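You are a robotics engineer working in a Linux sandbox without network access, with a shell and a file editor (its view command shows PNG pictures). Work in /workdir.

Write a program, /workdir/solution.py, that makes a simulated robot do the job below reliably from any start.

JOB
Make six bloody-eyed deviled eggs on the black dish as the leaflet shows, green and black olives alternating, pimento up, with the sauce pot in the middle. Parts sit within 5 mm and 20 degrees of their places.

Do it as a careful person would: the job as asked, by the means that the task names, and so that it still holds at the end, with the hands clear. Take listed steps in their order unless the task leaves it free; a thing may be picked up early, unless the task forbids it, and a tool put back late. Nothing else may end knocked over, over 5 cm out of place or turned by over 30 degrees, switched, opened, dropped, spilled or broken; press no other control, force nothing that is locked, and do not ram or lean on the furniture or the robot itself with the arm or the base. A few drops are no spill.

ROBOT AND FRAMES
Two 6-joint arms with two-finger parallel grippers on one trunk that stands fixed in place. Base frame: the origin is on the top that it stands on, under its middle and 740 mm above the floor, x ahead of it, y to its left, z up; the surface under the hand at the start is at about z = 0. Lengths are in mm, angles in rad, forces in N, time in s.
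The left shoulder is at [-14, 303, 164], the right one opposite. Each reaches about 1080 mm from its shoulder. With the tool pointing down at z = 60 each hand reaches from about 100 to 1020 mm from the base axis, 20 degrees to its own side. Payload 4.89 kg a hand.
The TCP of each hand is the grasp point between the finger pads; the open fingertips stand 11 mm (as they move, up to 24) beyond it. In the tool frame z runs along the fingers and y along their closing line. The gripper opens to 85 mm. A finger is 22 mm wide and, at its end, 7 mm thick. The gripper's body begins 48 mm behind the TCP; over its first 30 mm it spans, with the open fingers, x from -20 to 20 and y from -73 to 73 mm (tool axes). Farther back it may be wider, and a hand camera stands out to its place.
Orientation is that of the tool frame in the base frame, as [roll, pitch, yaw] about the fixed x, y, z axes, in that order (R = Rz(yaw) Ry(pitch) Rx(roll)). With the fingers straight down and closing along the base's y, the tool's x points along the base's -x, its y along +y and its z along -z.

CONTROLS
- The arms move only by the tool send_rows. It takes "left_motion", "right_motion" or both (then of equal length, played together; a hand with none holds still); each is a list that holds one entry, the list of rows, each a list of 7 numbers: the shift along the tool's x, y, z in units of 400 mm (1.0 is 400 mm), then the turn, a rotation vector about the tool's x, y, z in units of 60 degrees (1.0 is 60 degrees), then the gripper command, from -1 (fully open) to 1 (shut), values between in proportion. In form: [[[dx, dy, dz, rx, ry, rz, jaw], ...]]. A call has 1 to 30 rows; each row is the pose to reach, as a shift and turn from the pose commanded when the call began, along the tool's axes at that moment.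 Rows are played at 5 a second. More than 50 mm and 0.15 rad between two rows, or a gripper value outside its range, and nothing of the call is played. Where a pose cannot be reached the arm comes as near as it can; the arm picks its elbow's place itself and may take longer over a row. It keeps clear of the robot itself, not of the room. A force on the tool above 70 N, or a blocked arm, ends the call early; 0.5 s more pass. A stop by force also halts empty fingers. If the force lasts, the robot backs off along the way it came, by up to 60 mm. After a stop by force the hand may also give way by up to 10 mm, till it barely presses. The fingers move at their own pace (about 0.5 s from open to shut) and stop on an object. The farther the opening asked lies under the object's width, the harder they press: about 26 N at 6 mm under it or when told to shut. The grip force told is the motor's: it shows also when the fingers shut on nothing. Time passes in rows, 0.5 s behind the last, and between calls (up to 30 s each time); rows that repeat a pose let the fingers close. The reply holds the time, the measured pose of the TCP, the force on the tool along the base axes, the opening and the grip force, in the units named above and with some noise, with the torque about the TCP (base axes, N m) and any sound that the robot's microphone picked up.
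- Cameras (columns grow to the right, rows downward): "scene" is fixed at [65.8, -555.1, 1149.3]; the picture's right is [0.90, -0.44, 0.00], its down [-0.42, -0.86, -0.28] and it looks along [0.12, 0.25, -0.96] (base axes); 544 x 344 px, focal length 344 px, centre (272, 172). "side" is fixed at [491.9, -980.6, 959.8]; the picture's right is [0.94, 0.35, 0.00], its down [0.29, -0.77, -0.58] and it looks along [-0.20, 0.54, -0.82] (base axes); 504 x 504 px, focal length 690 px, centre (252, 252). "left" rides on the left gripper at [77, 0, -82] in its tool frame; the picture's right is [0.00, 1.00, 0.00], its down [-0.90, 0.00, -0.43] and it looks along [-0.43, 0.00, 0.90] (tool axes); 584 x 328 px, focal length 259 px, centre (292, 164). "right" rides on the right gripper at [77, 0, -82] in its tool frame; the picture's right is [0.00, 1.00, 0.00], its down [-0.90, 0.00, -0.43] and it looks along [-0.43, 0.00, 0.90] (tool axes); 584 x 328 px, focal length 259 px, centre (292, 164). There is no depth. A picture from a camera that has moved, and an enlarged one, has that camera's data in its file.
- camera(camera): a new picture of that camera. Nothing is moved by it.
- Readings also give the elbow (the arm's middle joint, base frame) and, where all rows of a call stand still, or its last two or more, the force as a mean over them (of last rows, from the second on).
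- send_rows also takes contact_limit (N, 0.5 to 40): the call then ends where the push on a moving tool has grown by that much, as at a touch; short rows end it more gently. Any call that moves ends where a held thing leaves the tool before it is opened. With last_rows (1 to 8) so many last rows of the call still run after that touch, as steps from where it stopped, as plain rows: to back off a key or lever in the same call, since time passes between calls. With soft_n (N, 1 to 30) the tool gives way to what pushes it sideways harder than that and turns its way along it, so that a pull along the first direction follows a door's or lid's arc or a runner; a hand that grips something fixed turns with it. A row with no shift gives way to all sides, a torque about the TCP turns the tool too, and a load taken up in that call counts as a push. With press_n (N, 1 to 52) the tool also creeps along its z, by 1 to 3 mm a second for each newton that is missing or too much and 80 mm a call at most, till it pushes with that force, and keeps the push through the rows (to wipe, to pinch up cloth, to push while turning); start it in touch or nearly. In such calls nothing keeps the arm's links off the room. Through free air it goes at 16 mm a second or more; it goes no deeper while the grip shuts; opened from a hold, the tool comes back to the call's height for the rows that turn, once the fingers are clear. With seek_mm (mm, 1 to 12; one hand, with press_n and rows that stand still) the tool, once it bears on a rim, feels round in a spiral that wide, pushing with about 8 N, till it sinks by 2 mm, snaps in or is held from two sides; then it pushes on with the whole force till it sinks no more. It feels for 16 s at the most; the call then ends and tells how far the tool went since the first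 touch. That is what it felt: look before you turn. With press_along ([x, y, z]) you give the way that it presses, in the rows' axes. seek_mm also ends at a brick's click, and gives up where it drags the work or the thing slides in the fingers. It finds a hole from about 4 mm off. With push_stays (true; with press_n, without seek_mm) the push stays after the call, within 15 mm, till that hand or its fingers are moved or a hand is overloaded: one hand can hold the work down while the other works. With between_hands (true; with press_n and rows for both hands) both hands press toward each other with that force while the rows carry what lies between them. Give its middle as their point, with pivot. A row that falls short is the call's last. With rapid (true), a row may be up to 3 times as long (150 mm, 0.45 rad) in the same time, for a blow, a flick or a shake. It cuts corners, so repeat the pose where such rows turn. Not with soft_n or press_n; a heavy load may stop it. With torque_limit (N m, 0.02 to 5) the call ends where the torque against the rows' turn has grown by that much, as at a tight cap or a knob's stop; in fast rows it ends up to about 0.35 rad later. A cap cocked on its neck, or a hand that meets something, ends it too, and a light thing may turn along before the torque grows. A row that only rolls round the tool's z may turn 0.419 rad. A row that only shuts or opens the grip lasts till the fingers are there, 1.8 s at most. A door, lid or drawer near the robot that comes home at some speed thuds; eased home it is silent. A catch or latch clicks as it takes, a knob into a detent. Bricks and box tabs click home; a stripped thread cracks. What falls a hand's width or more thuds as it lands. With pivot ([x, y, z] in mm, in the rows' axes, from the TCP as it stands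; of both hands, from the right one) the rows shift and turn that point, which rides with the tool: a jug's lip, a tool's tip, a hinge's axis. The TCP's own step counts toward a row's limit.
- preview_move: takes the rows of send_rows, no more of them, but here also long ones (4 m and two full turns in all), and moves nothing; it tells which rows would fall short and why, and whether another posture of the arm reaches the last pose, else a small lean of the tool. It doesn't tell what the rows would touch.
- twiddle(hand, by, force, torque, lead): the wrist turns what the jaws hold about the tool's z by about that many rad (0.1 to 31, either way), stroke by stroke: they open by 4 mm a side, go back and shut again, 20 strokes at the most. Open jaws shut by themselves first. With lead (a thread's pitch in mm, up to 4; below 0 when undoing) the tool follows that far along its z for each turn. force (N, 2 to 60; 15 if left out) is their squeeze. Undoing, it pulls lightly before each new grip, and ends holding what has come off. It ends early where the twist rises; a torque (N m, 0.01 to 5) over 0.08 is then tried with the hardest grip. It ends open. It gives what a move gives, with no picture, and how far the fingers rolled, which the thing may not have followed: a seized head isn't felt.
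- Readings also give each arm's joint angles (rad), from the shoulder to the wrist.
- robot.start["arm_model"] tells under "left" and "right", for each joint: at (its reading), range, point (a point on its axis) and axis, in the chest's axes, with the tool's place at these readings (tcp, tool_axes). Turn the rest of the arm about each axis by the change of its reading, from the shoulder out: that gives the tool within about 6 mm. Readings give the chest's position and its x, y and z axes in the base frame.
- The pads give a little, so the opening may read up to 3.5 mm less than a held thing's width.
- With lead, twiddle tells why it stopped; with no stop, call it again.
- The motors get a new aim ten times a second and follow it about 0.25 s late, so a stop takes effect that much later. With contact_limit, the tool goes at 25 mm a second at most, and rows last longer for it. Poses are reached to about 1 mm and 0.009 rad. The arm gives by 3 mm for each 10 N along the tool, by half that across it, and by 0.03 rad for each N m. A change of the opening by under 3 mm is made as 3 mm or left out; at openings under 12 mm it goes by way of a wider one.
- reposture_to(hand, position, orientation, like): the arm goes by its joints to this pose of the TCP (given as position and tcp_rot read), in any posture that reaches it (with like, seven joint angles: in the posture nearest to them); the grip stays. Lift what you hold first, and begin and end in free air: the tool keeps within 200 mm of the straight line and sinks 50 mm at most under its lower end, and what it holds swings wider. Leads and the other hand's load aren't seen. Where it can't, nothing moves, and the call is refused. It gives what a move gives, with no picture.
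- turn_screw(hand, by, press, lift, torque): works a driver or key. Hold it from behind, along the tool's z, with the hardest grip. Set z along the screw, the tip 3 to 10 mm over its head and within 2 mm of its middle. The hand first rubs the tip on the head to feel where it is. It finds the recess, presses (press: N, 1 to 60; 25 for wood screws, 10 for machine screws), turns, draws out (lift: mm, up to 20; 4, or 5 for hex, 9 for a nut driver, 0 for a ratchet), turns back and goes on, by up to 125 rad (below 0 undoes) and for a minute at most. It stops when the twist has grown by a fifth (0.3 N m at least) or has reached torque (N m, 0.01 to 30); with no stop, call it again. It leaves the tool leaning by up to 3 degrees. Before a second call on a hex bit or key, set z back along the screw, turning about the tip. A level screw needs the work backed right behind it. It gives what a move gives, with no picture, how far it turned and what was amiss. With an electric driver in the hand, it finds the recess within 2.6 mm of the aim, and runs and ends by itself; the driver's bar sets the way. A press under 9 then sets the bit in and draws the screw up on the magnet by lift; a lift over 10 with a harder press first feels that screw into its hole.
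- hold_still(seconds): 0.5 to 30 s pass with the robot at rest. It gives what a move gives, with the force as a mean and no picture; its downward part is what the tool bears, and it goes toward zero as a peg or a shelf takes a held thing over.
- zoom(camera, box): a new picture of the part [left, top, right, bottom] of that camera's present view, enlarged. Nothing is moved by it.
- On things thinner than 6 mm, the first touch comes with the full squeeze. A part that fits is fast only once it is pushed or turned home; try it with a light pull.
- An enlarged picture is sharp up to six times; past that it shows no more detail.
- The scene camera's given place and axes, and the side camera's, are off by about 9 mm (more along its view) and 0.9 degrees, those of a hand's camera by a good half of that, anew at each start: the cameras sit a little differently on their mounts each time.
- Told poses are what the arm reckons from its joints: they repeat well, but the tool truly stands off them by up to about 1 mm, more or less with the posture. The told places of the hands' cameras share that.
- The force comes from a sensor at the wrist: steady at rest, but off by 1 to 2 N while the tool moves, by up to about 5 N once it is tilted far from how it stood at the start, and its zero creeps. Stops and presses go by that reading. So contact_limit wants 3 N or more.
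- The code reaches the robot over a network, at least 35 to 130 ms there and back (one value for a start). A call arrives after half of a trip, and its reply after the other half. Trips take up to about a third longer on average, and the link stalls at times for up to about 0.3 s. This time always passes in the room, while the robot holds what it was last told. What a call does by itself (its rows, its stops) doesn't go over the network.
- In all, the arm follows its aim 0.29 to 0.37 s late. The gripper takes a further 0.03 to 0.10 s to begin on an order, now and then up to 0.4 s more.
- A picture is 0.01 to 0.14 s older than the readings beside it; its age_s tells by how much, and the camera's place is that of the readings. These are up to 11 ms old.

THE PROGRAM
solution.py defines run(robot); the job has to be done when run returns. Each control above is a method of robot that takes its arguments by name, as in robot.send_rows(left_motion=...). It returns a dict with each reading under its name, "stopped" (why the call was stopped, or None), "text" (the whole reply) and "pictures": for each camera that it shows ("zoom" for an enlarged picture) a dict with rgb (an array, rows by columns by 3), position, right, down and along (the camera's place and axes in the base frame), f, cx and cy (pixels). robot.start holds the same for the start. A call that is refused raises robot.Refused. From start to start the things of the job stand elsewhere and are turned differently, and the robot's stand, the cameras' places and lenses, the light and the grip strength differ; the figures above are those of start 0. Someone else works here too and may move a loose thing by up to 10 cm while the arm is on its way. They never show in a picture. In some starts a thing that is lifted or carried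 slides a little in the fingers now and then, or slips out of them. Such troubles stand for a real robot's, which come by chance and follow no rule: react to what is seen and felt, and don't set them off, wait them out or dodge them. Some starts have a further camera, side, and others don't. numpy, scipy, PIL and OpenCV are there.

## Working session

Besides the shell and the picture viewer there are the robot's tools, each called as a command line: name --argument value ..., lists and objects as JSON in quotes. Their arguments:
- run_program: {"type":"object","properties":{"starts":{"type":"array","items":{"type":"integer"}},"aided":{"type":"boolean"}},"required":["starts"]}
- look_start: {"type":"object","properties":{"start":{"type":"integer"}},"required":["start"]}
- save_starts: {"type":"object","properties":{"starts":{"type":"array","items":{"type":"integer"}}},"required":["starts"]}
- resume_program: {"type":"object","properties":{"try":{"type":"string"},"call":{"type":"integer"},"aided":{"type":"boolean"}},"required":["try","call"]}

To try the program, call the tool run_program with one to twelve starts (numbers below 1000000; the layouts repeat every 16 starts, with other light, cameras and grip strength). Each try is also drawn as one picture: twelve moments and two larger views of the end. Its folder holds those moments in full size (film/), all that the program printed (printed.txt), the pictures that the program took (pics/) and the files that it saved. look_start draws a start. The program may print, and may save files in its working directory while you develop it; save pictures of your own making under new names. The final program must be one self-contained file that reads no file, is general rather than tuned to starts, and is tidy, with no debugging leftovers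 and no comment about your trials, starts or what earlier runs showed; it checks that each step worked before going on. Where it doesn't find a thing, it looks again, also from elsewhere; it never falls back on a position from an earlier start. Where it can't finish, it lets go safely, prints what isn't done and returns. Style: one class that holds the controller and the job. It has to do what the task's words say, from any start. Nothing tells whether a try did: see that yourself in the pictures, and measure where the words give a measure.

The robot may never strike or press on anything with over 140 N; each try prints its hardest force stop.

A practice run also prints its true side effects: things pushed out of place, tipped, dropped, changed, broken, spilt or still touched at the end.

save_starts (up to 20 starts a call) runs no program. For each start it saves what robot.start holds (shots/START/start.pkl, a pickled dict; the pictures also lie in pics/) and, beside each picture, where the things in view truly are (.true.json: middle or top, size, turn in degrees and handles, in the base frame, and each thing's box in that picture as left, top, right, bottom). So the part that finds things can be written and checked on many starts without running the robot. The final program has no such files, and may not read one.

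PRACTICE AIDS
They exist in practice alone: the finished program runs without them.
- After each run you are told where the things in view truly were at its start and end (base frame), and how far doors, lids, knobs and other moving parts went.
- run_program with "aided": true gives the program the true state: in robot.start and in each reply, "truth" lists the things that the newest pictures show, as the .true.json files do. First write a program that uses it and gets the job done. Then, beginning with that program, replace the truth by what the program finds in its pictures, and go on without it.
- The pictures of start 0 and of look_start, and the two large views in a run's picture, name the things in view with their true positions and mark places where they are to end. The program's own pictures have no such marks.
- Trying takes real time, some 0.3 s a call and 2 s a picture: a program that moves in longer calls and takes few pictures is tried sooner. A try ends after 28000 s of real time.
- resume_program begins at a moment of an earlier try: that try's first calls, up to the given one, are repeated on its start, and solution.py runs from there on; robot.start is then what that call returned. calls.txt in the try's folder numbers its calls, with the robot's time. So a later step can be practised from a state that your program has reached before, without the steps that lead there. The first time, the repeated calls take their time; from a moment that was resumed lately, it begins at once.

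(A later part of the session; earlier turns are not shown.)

```bash
cd /workdir; cat src/e_job.py src/z_dev.py
```

```text
# ---------------------------------------------------------------------------- the job

HOVER = 45
MOST_SETBACKS = 20
TABLE_MIDDLE, TABLE_RADIUS = np.array([330.0, -250.0]), 650

# From where the table is surveyed: the TCP, the yaw and the lean.
STATIONS = ([((500, y, 470), 0, 0) for y in (-620, -290, 40)]
            + [((490, y, 340), 0, 0.25) for y in (140, -130, -400, -670)]
            + [(SHOULDER + (360 * np.cos(a), 360 * np.sin(a), 156), a, 0.5)
               for a in np.radians((-75, -35, 5, 45, 83))]
            + [((250, 150, 330), 0.7, 0.25)])

# From where the camera is calibrated: distance, yaw from the bearing, lean and the aim's side.
CALIBRATION = [(260, 0, 0.7, 0), (240, -1.2, 0.5, 0.4), (330, -2.2, -0.1, -0.4), (240, 0, 0.3, 0.6),
               (240, 0, 0.3, -0.6), (200, 0, 0.5, 0), (250, 1.2, 0.5, -0.4), (330, 2.2, -0.1, 0.4)]


def leaflet():
    """The places on the dish, in the order in which they are filled: one list for each step."""
    def places(kind, colour, supports):
        return [SimpleNamespace(kind=kind, colour=colour, below=below, part=None,
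                                frame=below.frame @ shift(z=kind.rise)) for below in supports]

    hollows = [SimpleNamespace(frame=frame, part=None) for frame in WELLS + [pose()]]
    eggs = places(EGG, "", hollows[:6])
    yolks = places(YOLK, "", eggs)
    return [eggs, yolks, places(OLIVE, "green", yolks[::2]), places(OLIVE, "black", yolks[1::2]),
            places(POT, "", hollows[6:])]


class DeviledEggMaker:
    """Surveys the table, then puts the parts on the dish one by one.

    A step that does not go as planned raises RuntimeError; the job then looks again and goes on.
    """

    def __init__(self, robot):
        self.robot = robot
        self.reading = robot.start
        self.opening = WIDE_OPEN
        first = make_view(robot.start["pictures"]["right"], self.tool(), [])
        self.camera = inverse(first.tool) @ first.told
        self.focal, self.frame_size = first.f, np.array(first.size)
        self.mount = pose()
        self.cloud = np.zeros((0, 3))
        self.wall = 650
        self.surveys = 0
        self.dish = None
        self.steps = leaflet()
        self.places = [place for step in self.steps for place in step]
        self.loose = []
        self.held = None
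        self.last_seen = None
        self.failed_poses = []

    # ------------------------------------------------------------------------ what is known

    def tool(self, hand="right"):
        return pose(self.reading[hand + "_position"],
                    Rotation.from_euler("xyz", self.reading[hand + "_tcp_rot"]).as_matrix())

    def parts(self):
        return self.loose + [place.part for place in self.places if place.part]

    def missing(self, kind):
        """How many parts of a kind are not accounted for."""
        known = self.parts() + [self.held] * bool(self.held)
        return sum(place.kind is kind for place in self.places) - sum(part.kind is kind for part in known)

    def strike(self, part):
        """Takes a part off the list of loose ones."""
        self.loose = [other for other in self.loose if other is not part]

    def obstacles(self, *left_out):
        points = [MAST_FOOT, self.cloud]
        points += [hull(part.kind, part.pose) for part in self.parts()
                   if not any(part is other for other in left_out)]
        if self.dish is not None:
            points += [carry(self.dish, oval(r, r, r)) for r in range(DISH_RADIUS, 0, -12)]
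        return cKDTree(np.vstack(points))

    def boxes(self):
        """The hand as it is now, with what it holds."""
        if not self.held:
            return hand_boxes(self.opening)
        points = hull(self.held.kind, self.held.hold)
        return np.vstack([hand_boxes(self.opening), [(points.min(axis=0), points.max(axis=0))]])

    def distrust(self, tool):
        """How much a pose is like those at which something has gone wrong."""
        return sum(ramp(gap(tool, other), 50, 0) * ramp(angle_between(tool, other), 0.7, 0)
                   for other in self.failed_poses)

    def is_free(self, tool, obstacles):
        return self.distrust(tool) < 0.2 and clearance(tool, self.boxes(), obstacles, self.wall) > 15

    def sits(self, place, frame):
        """Whether a part at a pose is well within what its place allows.

        An olive's lean shows best by how far its pimento stands off the middle of the yolk.
        """
        error = inverse(self.dish @ place.frame) @ frame
        if place.kind is OLIVE:
            straight = gap(frame, place.below.part.pose) < 3 and slant(error) < 0.5
        else:
            straight = np.hypot(slant(error), np.sin(heading(error)) * (place.kind is EGG)) < 0.22
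        return straight and np.linalg.norm(error[:3, 3]) < 4

    # ------------------------------------------------------------------------ moving

    def fail_at(self, tool, reason):
        self.failed_poses.append(tool)
        raise RuntimeError(reason)

    def play(self, path, hand="right", **options):
        """Plays poses as rows, till they end or are stopped."""
        jaw = 1 - 2 * float(self.opening) / WIDE_OPEN
        for first in range(0, len(path), 20):
            back = inverse(self.tool(hand))
            rows = [(untwist(back @ row) / ROW_UNITS).tolist() + [jaw] for row in path[first:first + 20]]
            self.reading = self.robot.send_rows(**{hand + "_motion": [rows]}, **options)
            if self.held and self.reading["right_grasp_force"] < 0.7:
                self.lose_hold()
            if self.reading["stopped"]:
                return

    def follow(self, path):
        goal = path[-1]
        self.play(path + [goal])
        if np.linalg.norm((goal - self.tool())[:3, 3]) > 4 or angle_between(goal, self.tool()) > 0.04:
            self.fail_at(goal, f"the hand did not arrive ({self.reading['stopped']})")

    def move(self, goal, step=25):
        self.follow(sweep(self.tool(), goal, step))

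    def rise(self, height):
        self.play(sweep(self.tool(), shift(z=height) @ self.tool(), 25))

    def lower(self, goal, step):
        """Goes to goal, but stops at a touch; gives how far short it stopped."""
        self.play(sweep(self.tool(), goal, step), contact_limit=3.5)
        return np.linalg.norm((goal - self.tool())[:3, 3])

    def set_opening(self, opening):
        self.opening = min(opening, WIDE_OPEN)
        self.play([self.tool()] * 3)

    def route(self, goal):
        """The first way to goal that keeps well clear of everything; None if there is none."""
        start, boxes, obstacles = self.tool(), self.boxes(), self.obstacles()
        ends = [(end[:3, 3], clearance(end, boxes, obstacles, self.wall)) for end in (start, goal)]

        def lack(row):
            wanted = min(18, *(room - 2 + 0.1 * np.linalg.norm(row[:3, 3] - end) for end, room in ends))
            return wanted - clearance(row, boxes, obstacles, self.wall)

        best = (np.inf, None)
        for way in detours(start, goal):
            path = []
            for here, there in zip(way, way[1:]):
                if not np.allclose(here, there):
                    path += sweep(here, there, 30 if self.held else 40) + [there]
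            best = min(best, (max(map(lack, path or [goal])), path[:-1] or [goal]), key=lambda entry: entry[0])
            if best[0] <= 0:
                break
        return best[1] if best[0] <= 10 else None

    def travel(self, goal):
        self.follow(self.route(goal) or self.fail_at(goal, "there is no clear way"))

    def make_room(self):
        """Lifts both hands and takes the left one out of the way."""
        left = self.tool("left")
        stops = [left[:3, 3], (left[0, 3] - 30, left[1, 3], max(left[2, 3], 380)), LEFT_PARKING]
        path = []
        for here, there in zip(stops, stops[1:]):
            count = int(np.linalg.norm(np.subtract(there, here)) / 40) + 2
            path += [pose(point, left[:3, :3]) for point in np.linspace(here, there, count)]
        self.play(path, "left")
        if gap(self.tool("left"), path[-1]) > 50:
            raise RuntimeError("the left hand is in the way")
        self.rise(max(380 - self.tool()[2, 3], 0))

    # ------------------------------------------------------------------------ looking

    def picture(self, point=None, span=None, past_load=True):
        """The right camera's view, or as much of it as shows span mm round a point."""
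        tool = self.tool()
        hidden = list(corners(hand_boxes(self.reading["right_opening"])[:3]))
        if self.held and past_load:
            hidden.append(hull(self.held.kind, self.held.hold))
        if point is None:
            picture = self.robot.camera(camera="right")["pictures"]["right"]
        else:
            x, y, depth = carry(inverse(tool @ self.camera @ self.mount), point)
            size = self.frame_size * np.clip(span * self.focal / depth / self.frame_size[1], 0.25, 1)
            corner = (self.frame_size - size) / 2 + np.array([x, y]) * self.focal / depth
            corner = np.clip(corner, 0, self.frame_size - size)
            box = np.round(np.r_[corner, corner + size]).astype(int).tolist()
            picture = self.robot.zoom(camera="right", box=box)["pictures"]["zoom"]
        return mount_view(make_view(picture, tool, hidden), self.mount)

    def aimed(self, point, distance, yaw, lean, side=0.0):
        """The tool pose from which the camera sees a point clear of the fingers."""
        camera = downward(bearing(point) + yaw, lean) @ self.camera
        ray = camera[:3, :3] @ unit(np.array([side, -0.15, 1]))
        return pose(point - distance * ray, camera[:3, :3]) @ inverse(self.camera)

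    def stereo_pair(self, tool, baseline, obstacles):
        """Two pictures from either side of a pose; None if there is no room for that."""
        left, right = tool @ shift(y=-baseline / 2), tool @ shift(y=baseline / 2)
        if not (self.is_free(left, obstacles) and self.is_free(right, obstacles)):
            return None
        backwards = gap(self.tool(), right) < gap(self.tool(), left)
        path = self.route(right if backwards else left)
        if not path:
            return None
        self.follow(path)
        first = self.picture()
        self.move(left if backwards else right)
        return (self.picture(), first) if backwards else (first, self.picture())

    def look_round(self, point, distance):
        """Stereo pairs of a point from two different sides, with nothing in the way."""
        obstacles, pairs, options = self.obstacles(), [], []
        for further, *aim in itertools.product(
                (1, 1.3, 1.7), (0, -0.6, 0.6, -1.3, 1.3, -2.1), (0, 0.2, 0.45, 0.7), (0, -0.3, 0.3)):
            tool = self.aimed(point, further * distance, *aim)
            eye = (tool @ self.camera)[:3, 3]
            room = obstacles.query(np.linspace(point, eye, 12)[4:], distance_upper_bound=30)[0].min()
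            options.append((3 * further * distance + 20 * max(30 - room, 0), tool, unit(eye - point)))
        while options and len(pairs) < 2:
            now, pair = self.tool(), None
            options.sort(key=lambda option: option[0] + 0.2 * gap(now, option[1])
                         + 100 * angle_between(now, option[1]))
            while options and not pair:
                _, tool, side = options.pop(0)
                pair = self.stereo_pair(tool, 0.17 * distance, obstacles)
            if pair:
                pairs.append(pair)
                options = [option for option in options if option[2] @ side < 0.92]
        if not pairs:
            raise RuntimeError("there is no room to look")
        return pairs

    def survey(self):
        """Takes a stereo pair at each station, keeping clear of what the earlier ones showed.

        Each further survey is made from a little elsewhere.
        """
        offset = min(self.surveys, 1) * carry(turn(z=2.4 * self.surveys), (45, 0, 15))
        self.surveys += 1
        self.set_opening(WIDE_OPEN)
        pairs = []
        for position, yaw, lean in STATIONS:
            obstacles = self.obstacles()
            for rise in (0, 80, 160):
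                tool = pose(position + offset + rise * UP) @ downward(yaw, lean)
                pair = self.stereo_pair(tool, 50, obstacles)
                if pair:
                    pairs.append(pair)
                    self.cloud = np.vstack([self.cloud, columns([standing_points(pair)])])
                    break
        return pairs

    def map_obstacles(self, pairs, middle, reach):
        """Adds what the pairs show near middle, apart from dish and parts, to the obstacles."""
        new = columns([standing_points(pair) for pair in pairs])
        self.cloud = np.vstack([self.cloud, new[np.linalg.norm(new[:, :2] - middle, axis=1) < reach]])
        self.clear_cloud(self.dish, DISH_RADIUS + 6, np.inf)
        self.clear_cloud(pose(), 88, np.inf)
        for part in self.parts():
            self.note(part)

    def clear_cloud(self, frame, reach, top):
        beside = np.linalg.norm(self.cloud[:, :2] - frame[:2, 3], axis=1) > reach
        self.cloud = self.cloud[beside | (self.cloud[:, 2] > top)]

    def note(self, part):
        """Takes a part out of the unknown obstacles; the room reaches at least to behind it."""
        self.clear_cloud(part.pose, part.kind.size[0] / 2 + 9, part.pose[2, 3] + 40)
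        self.wall = max(self.wall, part.pose[0, 3] + 85)

    def calibrate(self, views):
        """Finds how the camera sits on its mount, from how yolks and olives look from all sides."""
        things = [(kind, frame) for kind in (YOLK, OLIVE) for _, frame
                  in self.candidates(views, kind, kind.patterns[0], TABLE_MIDDLE, TABLE_RADIUS, 0)[:6]]
        if len(things) < 4:
            raise RuntimeError("the tray is not to be seen")
        middle = np.median([frame[:3, 3] for _, frame in things], axis=0)
        obstacles, close = self.obstacles(), []
        for aim in CALIBRATION:
            tool = self.aimed(middle, *aim)
            path = self.is_free(tool, obstacles) and self.route(tool)
            if path:
                self.follow(path)
                close.append(self.picture(middle, 200))
        for _ in range(2):
            sightings = []
            for (number, (kind, frame)), view in itertools.product(enumerate(things), close + views[::2]):
                spots = spot(view, kind.patterns[0], kind.size[2] + 4, frame[:2, 3], 18)
                if spots:
                    start = max(spots, key=lambda entry: entry[0])[1]
                    found, agreed = fit([view], kind.rim + kind.hollow, start, (5, 5, 3, 1e-3, 1e-3, 1e-3))
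                    if agreed > 0.5:
                        sightings.append((view, number, project(view, found[:3, 3])))
            if len(sightings) < 25:
                raise RuntimeError("too little is seen to calibrate the camera")
            self.mount, miss = solve_mount(sightings, [frame[:3, 3] for _, frame in things])
< truncated lines 313-489 >
...grip(part, place)
            if grip:
                return grip
        return self.lose_sight(part, "cannot be gripped")

    def choose(self, place):
        """The loose part for a place: one that lies on the dish, else a handy one near the arm."""
        fitting = [part for part in self.loose if part.kind is place.kind and part.colour == place.colour]
        fitting.sort(key=lambda part: radius(part.pose))
        stray = [part for part in fitting if gap(part.pose, self.dish) < DISH_RADIUS]
        if stray or len(fitting) < 2:
            return (stray + fitting + [None])[0]
        if place.kind is EGG:
            return min(fitting, key=lambda part: self.best_grip(part, place)[0])
        return next((part for part in fitting if self.best_grip(part, place)[1]), fitting[0])

    def next_place(self):
        """The empty place of the earliest step that is nearest to the arm."""
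        for step in self.steps:
            empty = [place for place in step if not place.part]
            if empty:
                return min(empty, key=lambda place: radius(self.dish @ place.frame))
        return None

    def before(self, tool):
        """A pose over a working pose, from which the camera sees past the held part."""
        obstacles, behind = self.obstacles(), unit(tool[:3, 0] * (1, 1, 0))
        for back, rise in ((32, HOVER), (32, 70), (15, 70), (15, 110), (0, 110)):
            over = pose(rise * UP - back * behind) @ tool
            if self.is_free(over, obstacles):
                return over
        return shift(z=HOVER) @ tool

    # ------------------------------------------------------------------------ handling

    def pick(self, part, grip, views):
        kind, outlines = part.kind, part.kind.rim + part.kind.hollow
        self.opening = grip.width + 11
        tool = part.pose @ grip.tool
        away = unit(UP - tool[:3, 1] * tool[2, 1])
        self.travel(pose(HOVER * away) @ tool)
        view = self.picture(part.pose[:3, 3], kind.size[0] + 30)
        frame, _ = fit(views + [view], outlines, part.pose, (2, 2, 2, 1e-3, 1e-3, 0.1), (2, 1.2, 1))
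        if agreement(trace_all([view], outlines, frame, 1.5)) < 0.4:
            self.lose_sight(part)
        part.pose, tool = frame, frame @ grip.tool
        self.move(pose((kind.depth + 7) * away) @ tool)
        if self.lower(tool, 3.5) > 3:
            self.fail_at(tool, f"the fingers met something at the {kind.name}")
        self.squeeze(kind, grip.width)
        self.strike(part)
        part.hold, part.width = inverse(self.tool()) @ part.pose, grip.width
        part.hold[1, 3] = 0
        self.held = part
        self.move(shift(z=HOVER) @ self.tool(), 15)

    def squeeze(self, kind, width):
        """Shuts the fingers no harder than it takes to hold soft food."""
        opening = width - kind.squeeze
        for _ in range(5):
            self.set_opening(opening)
            force = self.reading["right_grasp_force"]
            if force > 3.2:
                return
            opening -= min((4.8 - force) / 4, 0.9)
            self.set_opening(width + 4)
        raise RuntimeError(f"the fingers found no {kind.name}")

    def check_hold(self):
        """Measures how the part lies between the fingers, along which it may have slid or tipped."""
        part, tool = self.held, self.tool()
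        view = self.picture(carry(tool, part.hold[:3, 3]), part.kind.size[0] + 30, past_load=False)
        slides = sorted(itertools.product((0, -4, 4), (0, 4, 8), (0, -0.3, 0.3)), key=np.count_nonzero)
        starts = [tool @ pose(part.hold[:3, 3] + (x, 0, z)) @ turn(y=tip) @ pose(rotation=part.hold[:3, :3])
                  for x, z, tip in slides]
        frame, agreed = best_fit([view], part.kind.rim + part.kind.hollow, starts, (2, 2, 2, 0.1, 0.1, 0.1), 0.8)
        if agreed > 0.5:
            part.hold = inverse(tool) @ frame

    def check_seat(self, place):
        """The pose that the held part is to have in its place; None if the hand had to go and look."""
        view, support = self.picture(), place.below.part
        if not self.track_dish([view]):
            return None
        seat = self.dish @ place.frame
        if support:
            outlines = support.kind.rim + support.kind.hollow
            frame, agreed = fit([view], outlines, support.pose, (2, 2, 0.3, 0.02, 0.02, 0.05))
            if agreed > 0.5:
                support.pose, support.seat = frame, inverse(self.dish) @ frame
            elif not support.doubted:
                support.doubted = True
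                self.verify(place.below)
                return None
            seat[:2, 3] = support.pose[:2, 3]
        return seat

    def set_down(self, place):
        part = self.held
        for _ in range(4):
            seat, obstacles = self.dish @ place.frame, self.obstacles(place.below.part)
            burden, angle = self.best_setting(part.kind, seat, inverse(part.hold), part.width, obstacles)
            if burden == np.inf:
                break
            self.travel(self.before(seat @ turn(z=angle) @ inverse(part.hold)))
            self.check_hold()
            seat = self.check_seat(place)
            if seat is not None:
                tool = seat @ turn(z=angle) @ inverse(part.hold)
                self.move(shift(z=30) @ tool)
                if self.sink(tool) < 3:
                    return self.release()
                self.rise(HOVER)
        raise RuntimeError(f"the {part.kind.name} cannot be brought to its place")

    def sink(self, tool):
        self.move(shift(z=13) @ tool)
        return self.lower(shift(z=0.3) @ tool, 1.6)

    def release(self):
        part, self.held = self.held, None
        part.pose, part.doubted = self.tool() @ part.hold, False
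        self.loose.append(part)
        self.set_opening(part.width + 8)
        self.rise(70)

    def confirm(self, place, part):
        """Books a part as done if it sits in its place; if not, it stays loose."""
        kind = part.kind
        view = self.picture(part.pose[:3, 3], kind.size[0] + 40)
        frame, agreed = fit([view], kind.rim + kind.hollow, part.pose, (3, 3, 1, 0.1, 0.1, 0.1))
        if agreed > 0.72 and self.sits(place, frame):
            part.pose = frame
        else:
            self.examine(part)
        self.book(place, part)

    def fill(self, place):
        part = self.choose(place)
        if part is None:
            self.take_stock()
            raise RuntimeError(f"no {place.kind.name} was at hand")
        views = self.examine(part)
        self.pick(part, self.plan_grip(part, place), views)
        self.set_down(place)
        self.confirm(place, part)

    def inspect(self):
        """Looks the finished dish over: olives that sit right bear out what is under them."""
        views = singly(self.look_round(self.dish[:3, 3] + 20 * UP, 220))
        self.track_dish(views)
        for place in self.places:
            if place.kind is OLIVE or place.kind is POT:
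                frame, agreed = measure(views, place.kind, place.part.pose, 0.6)
                if agreed < 0.55 or not self.sits(place, frame):
                    self.verify(place)

    def recover(self):
        """Puts back what the hand holds, lifts it, and looks for what has gone astray."""
        if self.held:
            tool = self.held.pose @ inverse(self.held.hold)
            self.travel(shift(z=HOVER) @ tool)
            self.sink(tool)
            self.release()
        elif self.tool()[2, 3] < 75:
            self.set_opening(self.opening + 8)
            self.rise(60)
        if self.last_seen is not None:
            frame, self.last_seen = self.last_seen, None
            self.search(frame)

    def withdraw(self):
        """Sets down what the hand still holds right where it is, and lifts the hand clear."""
        if self.held:
            drop = (self.tool() @ self.held.hold)[2, 3] - self.held.kind.size[2]
            self.lower(shift(z=-drop) @ self.tool(), 4)
            self.release()
        self.rise(max(250 - self.tool()[2, 3], 0))

    def make(self):
        for setbacks in range(MOST_SETBACKS):
            try:
                if setbacks:
                    self.recover()
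                if self.dish is None:
                    self.make_room()
                    self.take_stock()
                while self.next_place():
                    self.fill(self.next_place())
                self.inspect()
                break
            except (RuntimeError, self.robot.Refused) as trouble:
                print("Setback:", trouble)
        with contextlib.suppress(RuntimeError, self.robot.Refused):
            self.withdraw()
        for place in self.places:
            if not place.part:
                print("Not done: a place lacks its", f"{place.colour} {place.kind.name}".strip())


def run(robot):
    DeviledEggMaker(robot).make()


# ---- development logging (not part of the final program)
import sys as _sys, time as _time, pickle as _pickle, traceback as _tb
np.set_printoptions(precision=2, suppress=True, linewidth=220)
_LOG = open("log.txt", "w"); _PICS = []; _PF = open("pics.pkl", "wb"); _ME = []
def _log(*a): print("[%5.1f]" % (_ME[0].reading["time"] if _ME else 0), *a, file=_LOG, flush=True)
def _p(T): return "(%.1f %.1f %.1f | yaw %.0f tilt %.1f)" % (*T[:3, 3], np.degrees(heading(T)), np.degrees(slant(T)))
def _t(T): return "(%.1f %.1f %.1f | yaw %.0f tilt %.0f)" % (*T[:3, 3], np.degrees(np.arctan2(-T[0, 1], T[1, 1])), 180 - np.degrees(slant(T)))
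def _truth(kind, T):
    L = [t for t in (_ME[0].truth or []) if kind.name.split()[-1] in t["name"]]
    if not L: return ""
    c = carry(T, [0, 0, -kind.size[2] / 2]); t = min(L, key=lambda t: np.linalg.norm(c - t["centre"]))
    d = c - t["centre"]
    return "  TRUE err %s yaw %s tilt %s %s" % (np.round(d, 1), t["yaw"], t["tilt"], t["name"][:5]) if np.linalg.norm(d) < 25 else "  TRUE ?"
def _wrap(name, after=None, before=None):
    inner = getattr(DeviledEggMaker, name, None)
    if inner is None: return
    def outer(self, *a, **k):
        if before: before(self, *a, **k)
        r = inner(self, *a, **k)
        if after: after(self, r, *a, **k)
        return r
    setattr(DeviledEggMaker, name, outer)
_fit, _FITS = fit, []
def fit(*a, **k):
    r = _fit(*a, **k); _FITS.append(r); del _FITS[:-30]; return r
_measure = measure
def measure(*a, **k):
    r = _measure(*a, **k); _FITS.append(r); return r
_solve = solve_mount
def solve_mount(s, p):
    r = _solve(s, p); _log("mount", len(s), untwist(r[0]) * [1, 1, 1, 57.3, 57.3, 57.3], "miss %.2f" % r[1]); return r
_make_view = make_view
def make_view(picture, tool, hidden):
    if _ME:
        _PICS.append(0); _pickle.dump(dict(picture, tool=tool, hidden=hidden, time=_ME[0].reading["time"], mount=_ME[0].mount, by=[f.name for f in _tb.extract_stack() if f.name not in ("outer", "picture", "make_view", "stereo_pair", "look_round")][-2:]), _PF); _PF.flush()
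    return _make_view(picture, tool, hidden)
def print(*a, _print=print, **k):
    if "file" not in k:
        if not str(a[0]).startswith("Not done"): _log("!!", *a, "pic", len(_PICS), [f.name for f in _tb.extract_tb(_sys.exc_info()[2]) if f.name != "outer"], _t(_ME[0].tool()) if _sys.exc_info()[2] else "")
    if "file" in k: _print(*a, **k)
def _after_play(s, r, path, *a, **k):
    s.truth = s.reading.get("truth") or s.truth
    if s.reading["stopped"] and not k: _log("  stopped:", s.reading["stopped"], _t(s.tool()))
    for line in s.reading["text"].splitlines():
        if any(w in line for w in ("sound", "heard", "thud", "click", "slid", "out of reach")): _log("  text:", line)
_wrap("play", _after_play)
def _parts(s, *a, **k):
    for p in s.loose: _log("   loose", p.kind.name, p.colour, _p(p.pose), "%.2f" % getattr(p, "tint", 0), _truth(p.kind, p.pose))
_wrap("take_stock", lambda s, r, *a, **k: (_parts(s), _log("cloud", len(s.cloud), "wall", s.wall, "cpu %.0f" % _time.process_time())))
_wrap("search", lambda s, r, *a, **k: _log("searched", _t(a[0]), "missing", [s.missing(k) for k in (EGG, YOLK, OLIVE, POT)], "last", [(p.kind.name, p.colour, _p(p.pose)) for p in s.loose[-1:]], "pic", len(_PICS)))
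_wrap("find_dish", lambda s, r, *a, **k: _log("dish", _p(s.dish), "%.2f" % _FITS[-1][1], [(t["centre"], t["yaw"]) for t in s.truth or [] if "dish" in t["name"]]))
_wrap("examine", lambda s, r, p: _log("examine", p.kind.name, p.colour, _p(_FITS[-1][0]), "%.2f" % _FITS[-1][1], _truth(p.kind, p.pose), "pic", len(_PICS)))
_wrap("lose_sight", None, lambda s, p, *a: _log("  lose_sight", _p(_FITS[-1][0]), "%.2f" % _FITS[-1][1], _truth(p.kind, p.pose), "pic", len(_PICS)))
_wrap("lose_hold", None, lambda s: _log("  lose_hold", _t(s.tool()), s.reading["stopped"], s.reading["right_opening"], s.reading["right_grasp_force"]))
_wrap("pick", None, lambda s, p, g, *a: _log("  grip", _t(p.pose @ g.tool), "w %.1f cost %.2f" % (g.width, g.cost), np.degrees(g.family[0]).round(), g.family[1]))
_wrap("lower", lambda s, r, *a, **k: _log("  lower short %.1f" % r, "STOP" if s.reading["stopped"] else "", _t(s.tool()), s.reading["right_opening"], s.reading["right_grasp_force"]) if s.reading["stopped"] or s.held else None)
_wrap("set_opening", lambda s, r, o: _log("    jaw %.1f" % o, s.reading["right_opening"], s.reading["right_grasp_force"]) if 0.7 < s.reading["right_grasp_force"] <= 3.2 else None)
_wrap("squeeze", lambda s, r, *a, **k: _log("  squeeze %.1f" % s.opening, s.reading["right_opening"], s.reading["right_grasp_force"], "last fit %.2f" % _FITS[-1][1]))
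def _before_hold(s): s._h = s.held.hold.copy()
_wrap("check_hold", lambda s, r: _log("  hold %.2f" % _FITS[-1][1], untwist(pose(rotation=s._h[:3, :3]) @ inverse(s._h) @ inverse(s.tool()) @ _FITS[-1][0] @ pose(rotation=s._h[:3, :3].T)) * [1, 1, 1, 57.3, 57.3, 57.3], _truth(s.held.kind, s.tool() @ s.held.hold), "pic", len(_PICS)), _before_hold)
_wrap("check_seat", lambda s, r, pl: _log("  seat", r is not None and _p(r), ["%.2f" % f[1] for f in _FITS[-2:]], "dish", _p(s.dish)))
_wrap("confirm", lambda s, r, pl, p: _log("  DONE %.2f" % _FITS[-1][1], _p(inverse(pl.frame) @ p.seat), _truth(p.kind, p.pose), "pic", len(_PICS)))
_bf = best_fit
def best_fit(*a, **k):
    r = _bf(*a, **k); _FITS.append(r); return r
_wrap("inspect", lambda s, r: _log("INSPECTED", ["%.2f" % a for a in _MEAS[-7:]], "pic", len(_PICS)))
_MEAS = []
_m2 = measure
def measure(*a, **k):
    r = _m2(*a, **k); _MEAS.append(r[1]); return r
def run(robot):
    job = DeviledEggMaker(robot); job.truth = robot.start.get("truth"); _ME.append(job)
    try: job.make()
    except Exception: _tb.print_exc(file=_LOG); _LOG.flush(); raise
    finally:
        _sys.stdout.write("placed %d setbacks %d\n" % (sum(bool(p.part) for p in job.places), open("log.txt").read().count("!!")))
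        import resource; _log("END cpu %.0f" % _time.process_time(), "rss", resource.getrusage(0).ru_maxrss // 1024)
        _pickle.dump(dict(cloud=job.cloud, dish=job.dish), open("data.pkl", "wb"))
```

```bash
cd /workdir; sed -n 305,495p src/e_job.py; cat lib.py t_c.py
```

```text
                if spots:
                    start = max(spots, key=lambda entry: entry[0])[1]
                    found, agreed = fit([view], kind.rim + kind.hollow, start, (5, 5, 3, 1e-3, 1e-3, 1e-3))
                    if agreed > 0.5:
                        sightings.append((view, number, project(view, found[:3, 3])))
            if len(sightings) < 25:
                raise RuntimeError("too little is seen to calibrate the camera")
            self.mount, miss = solve_mount(sightings, [frame[:3, 3] for _, frame in things])
            for view in close + views:
                mount_view(view, self.mount)
        if miss > 0.6:
            raise RuntimeError("the camera's calibration is unsure")
        return close

    def candidates(self, views, kind, pattern, middle, reach, least=0.38):
        """What shows a pattern and has a kind's outlines, and is not known yet; likeliest first."""
        height = kind.size[2]
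        known = [part.pose for part in self.parts() if part.kind is kind]
        found = []
        for _, frame in sight(views, pattern, height + 3, middle, reach):
            levels = [contrast(view, pattern, frame) for view in views]
            level = np.median([value for value in levels if value is not None] or [0])
            if level > 0.8 * pattern.least and all(gap(frame, other) > 0.7 * kind.size[1] for other in known):
                found.append((level, frame))
        ranked = []
        for level, frame in sorted(found, key=lambda entry: -entry[0])[:14]:
            on_dish = self.dish is not None and gap(frame, self.dish) < DISH_RADIUS
            frame[2, 3] = np.clip(frame[2, 3], height, height + (42 if on_dish else 9))
            enough = 0 if pattern is kind.patterns[0] else 0.55
            frame, agreed = measure(nearest(views, frame[:3, 3], 5), kind, frame, enough)
            if agreed >= least:
                ranked.append((agreed + 0.7 * level, frame))
        return sorted(ranked, key=lambda entry: -entry[0])

    def discover(self, views, middle, reach):
        """Adds the parts that the pictures show and that are not accounted for."""
        for kind in (EGG, YOLK, OLIVE, POT):
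            for pattern in kind.patterns:
                wanted = self.missing(kind)
                if wanted > 0:
                    for _, frame in self.candidates(views, kind, pattern, middle, reach)[:wanted]:
                        part = SimpleNamespace(kind=kind, pose=frame, colour="",
                                               tint=tint(nearest(views, frame[:3, 3], 8), frame))
                        self.loose.append(part)
                        self.note(part)
        self.sort_olives()

    def sort_olives(self):
        """Tells the loose olives' colours: by their rank if all are accounted for, else each by itself."""
        olives = sorted((part for part in self.loose if part.kind is OLIVE), key=lambda part: -part.tint)
        new = [part for part in olives if not part.colour]
        greens = 3 - sum(part.colour == "green" for part in self.parts() + [self.held] * bool(self.held))
        for rank, part in enumerate(new):
            is_green = part.tint > 0.52 if self.missing(OLIVE) else rank < greens
            part.colour = "green" if is_green else "black"

    def dish_outlines(self):
        """What is to be seen of the dish and the egg halves in it."""
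        outlines = DISH_RIM + ([] if self.steps[-1][0].part else DISH_MIDDLE)
        for place in self.steps[0]:
            outlines = outlines + (moved(EGG.rim, place.part.seat) if place.part
                                   else moved(WELL, place.below.frame))
        return outlines

    def set_dish(self, frame):
        self.dish = levelled(frame)
        for place in self.places:
            if place.part:
                place.part.pose = self.dish @ place.part.seat

    def find_dish(self, views, middle, reach):
        """Finds the dish in pictures, then measures it from close by."""
        outlines, slack = self.dish_outlines(), (8, 8, 1, 1e-3, 1e-3, 0.1)
        former = 0 if self.dish is None else heading(self.dish)
        for _, frame in sight(views, DISH_PATTERN, DISH_TOP, middle, reach)[:3]:
            frame = shift(*frame[:2, 3], DISH_TOP)
            frame, _ = fit(nearest(views, frame[:3, 3], 5), DISH_RIM, frame, slack, (16, 12, 8, 5, 3, 2))
            close = singly(self.look_round(frame[:3, 3], 270))
            frame, _ = fit(close, DISH_RIM, frame, slack, (8, 5, 3, 2))
            yaw = max(np.radians(np.arange(-180, 180, 2)), key=lambda yaw: agreement(
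                trace_all(close, outlines[2:], frame @ turn(z=former + yaw), 2)) - 0.03 * abs(yaw))
            frame, agreed = fit(close, outlines, frame @ turn(z=former + yaw), slack)
            if agreed > 0.5:
                return self.set_dish(frame)
        raise RuntimeError("the dish is not to be seen")

    def track_dish(self, views):
        """Measures the dish anew; if it is not where it was, looks for it and gives False."""
        frame, agreed = fit(views, self.dish_outlines(), self.dish, (3, 3, 0.1, 1e-3, 1e-3, 0.05))
        if agreed > 0.4:
            self.set_dish(frame)
        else:
            self.find_dish(singly(self.look_round(self.dish[:3, 3], 380)), self.dish[:2, 3], 200)
        return agreed > 0.4

    def take_stock(self):
        """Finds the dish, the loose parts and the obstacles all over the table."""
        pairs = self.survey()
        views = singly(pairs)
        if self.dish is None:
            views = views + self.calibrate(views)
        self.find_dish(views, TABLE_MIDDLE, TABLE_RADIUS)
        self.loose = []
        self.discover(views, TABLE_MIDDLE, TABLE_RADIUS)
        self.cloud = self.cloud[:0]
        self.map_obstacles(pairs, TABLE_MIDDLE, TABLE_RADIUS + 150)

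    def search(self, frame):
        """Looks for missing parts round where one was last."""
        point = np.r_[frame[:2, 3], 20]
        self.discover(singly(self.look_round(point, 300)), point[:2], 220)

    def examine(self, part):
        """Measures a loose part from close by, and what stands round it; gives the pictures."""
        pairs = self.look_round(part.pose[:3, 3], 170)
        frame, agreed = measure(singly(pairs), part.kind, part.pose, 0.85)
        if agreed < 0.58:
            self.lose_sight(part)
        part.pose = frame
        self.map_obstacles(pairs, frame[:2, 3], 100)
        return singly(pairs)

    def verify(self, place):
        """Looks closely at the top part of a place; it is loose again unless it sits right."""
        part, place.part = place.part, None
        self.loose.append(part)
        self.examine(part)
        self.book(place, part)

    def book(self, place, part):
        if not self.sits(place, part.pose):
            raise RuntimeError(f"the {part.kind.name} does not sit right")
        self.strike(part)
        part.seat, place.part = inverse(self.dish) @ part.pose, part

    def lose_sight(self, part, reason="is not where it was"):
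        """Forgets a part, so that it is looked for anew."""
        self.strike(part)
        self.last_seen = part.pose
        raise RuntimeError(f"the {part.kind.name} {reason}")

    def lose_hold(self):
        part, self.held = self.held, None
        self.last_seen = self.tool()
        raise RuntimeError(f"the {part.kind.name} slipped out")

    # ------------------------------------------------------------------------ planning

    def burden(self, tool, opening, obstacles):
        """How awkward it is to work at a pose; infinite where it is not possible."""
        arm = posture(tool)
        if arm is None or posture(shift(z=HOVER + 5) @ tool) is None:
            return np.inf
        room = clearance(tool, hand_boxes(opening), obstacles, self.wall, working=True)
        if room < 2.5:
            return np.inf
        return (0.12 * abs(arm.roll + 0.4) + 2 * ramp(room, 12, 2) ** 2 + 0.5 * ramp(arm.spare, 6, 0)
                + 3 * self.distrust(tool))

    def best_setting(self, kind, seat, held_by, width, obstacles):
        """How best to turn a part on its seat, with the tool at held_by: the burden and the angle."""
        angles = (0, np.pi) if kind is EGG else np.radians(np.arange(0, 360, 15))
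        return min((self.burden(seat @ turn(z=angle) @ held_by, width + 8, obstacles), angle)
                   for angle in angles)

    def best_grip(self, part, place):
        """The grip that suits both taking a part and setting it in a place: its cost and itself."""
        obstacles, seat = self.obstacles(part, place.below.part), self.dish @ place.frame
        settings, best = {}, (np.inf, None)
        for grip in grips(part.kind):
            if grip.cost >= best[0]:
                break
            if grip.family not in settings:
                settings[grip.family], _ = self.best_setting(part.kind, seat, grip.tool, grip.width, obstacles)
            cost = grip.cost + settings[grip.family]
            if cost < best[0]:
                cost += self.burden(part.pose @ grip.tool, grip.width + 11, obstacles)
                best = min(best, (cost, grip), key=lambda entry: entry[0])
        return best

    def plan_grip(self, part, place):
        """The best grip; failing that, one that feels its way through the doubtful points near the part."""
        for reach, top in ((0, 0), (60, 30), (45, 100)):
            self.clear_cloud(part.pose, reach, top)
            _, grip = self.best_grip(part, place)
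            if grip:
                return grip
        return self.lose_sight(part, "cannot be gripped")

    def choose(self, place):
        """The loose part for a place: one that lies on the dish, else a handy one near the arm."""
import glob,pickle,time,sys
for f in sorted(glob.glob('/workdir/src/[a-e]_*.py')): exec(compile(open(f).read(),f,'exec'))
from dev import mosaic
np.set_printoptions(precision=2,suppress=True,linewidth=200)
def data(run):
    import os
    f=f'/workdir/runs/{run}/data.pkl'; D=pickle.load(open(f,'rb')) if os.path.exists(f) else {}
    if 'pics' not in D:
        D['pics']=[]; f=open(f'/workdir/runs/{run}/pics.pkl','rb')
        try:
            while 1: D['pics'].append(pickle.load(f))
        except Exception: pass
    return D
def tile(v,T,lines=(),mm=30,size=260,gain=1):
    u=project(v,T[:3,3]); r=mm*v.f/np.linalg.norm(v.camera[:3,3]-T[:3,3]); k=size/(2*r)
    M=np.array([[k,0,size/2-k*u[0]],[0,k,size/2-k*u[1]]])
    im=cv2.warpAffine(np.clip(v.rgb*float(gain),0,255).astype(np.uint8),M,(size,size),flags=cv2.INTER_CUBIC)
    for l in lines:
        for q in project(v,carry(T,l.points)): cv2.circle(im,tuple(np.round(M@np.r_[q,1]).astype(int)),1,(0,255,255),-1)
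    return im
def view(D,i):
    p=D['pics'][i]; v=mount_view(make_view(p,p['tool'],p['hidden']),D['pics'][-1]['mount']); v.rgb=p['rgb']; return v
def P(T): return "(%.1f %.1f %.1f | yaw %.1f tilt %.1f)" % (*T[:3, 3], np.degrees(heading(T)), np.degrees(slant(T)))
def heightmap(cloud):
    H=np.full((200,280),0.); i=((cloud[:,0]+150)/5).round().astype(int); j=((cloud[:,1]+950)/5).round().astype(int); ok=(i>=0)&(i<200)&(j>=0)&(j<280)
    np.maximum.at(H,(i[ok],j[ok]),cloud[ok,2])
    im=cv2.applyColorMap((np.sqrt(np.clip(H,0,400)/400)*255).astype(np.uint8),cv2.COLORMAP_TURBO)[...,::-1].copy(); im[H<=0]=0
    im[10::20,::2]=60; im[::2,10::20]=60
    return cv2.resize(im,None,fx=2,fy=2,interpolation=0)[::-1,::-1]
def draw(v,lines,T,gain=1):
    im=np.clip(v.rgb*float(gain),0,255).astype(np.uint8)
    for l in lines:
        for u in project(v,carry(T,l.points)): cv2.circle(im,tuple(np.round(u*16).astype(int)),12,(0,255,255),-1,cv2.LINE_AA,4)
    return im
from lib import *
def job_of(run):
    D=pickle.load(open(f'runs/{run}/data.pkl','rb'))
    j=DeviledEggMaker.__new__(DeviledEggMaker); j.cloud=D['cloud']; j.dish=D['dish']; j.wall=650; j.steps=leaflet(); j.places=[p for s in j.steps for p in s]; j.loose=[]; j.held=None; j.failed_poses=[]; j.opening=85
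    return j
if __name__=='__main__':
  for run,egg,well in (('018_start9',shift(79,-78.6,19.5)@turn(z=np.radians(93)),(296,-253)),('018_start2',shift(110.2,-18.9,19.2),(346,-141))):
    j=job_of(run)
    place=min(j.steps[0],key=lambda p:gap(j.dish@p.frame,shift(*well)))
    for p in j.steps[0]:
        if p is not place: p.part=SimpleNamespace(kind=EGG,pose=j.dish@p.frame,seat=p.frame)
    part=SimpleNamespace(kind=EGG,pose=egg); j.loose=[part]
    obs=j.obstacles(part); seat=j.dish@place.frame; print(run,P(seat))
    near=j.cloud[np.linalg.norm(j.cloud[:,:2]-egg[:2,3],axis=1)<150]; print(len(near), near[near[:,2]>near[:,2].max()-30][:3] if len(near) else '')
    for g in grips(EGG):
        if g.family[1]==0 and round(np.degrees(g.family[2]))%90==0:
            t=egg@g.tool; a=posture(t); a2=posture(shift(z=50)@t)
            s=[j.burden(seat@turn(z=an)@g.tool,g.width+8,obs) for an in (0,np.pi)]
            print(' ang %.0f lean %.0f'%(np.degrees(g.family[2]),np.degrees(g.family[0])),'pick', a and round(a.spare), a2 and round(a2.spare), a and round(clearance(t,hand_boxes(g.width+11),obs,650,True),1),'set',np.array(s))
```

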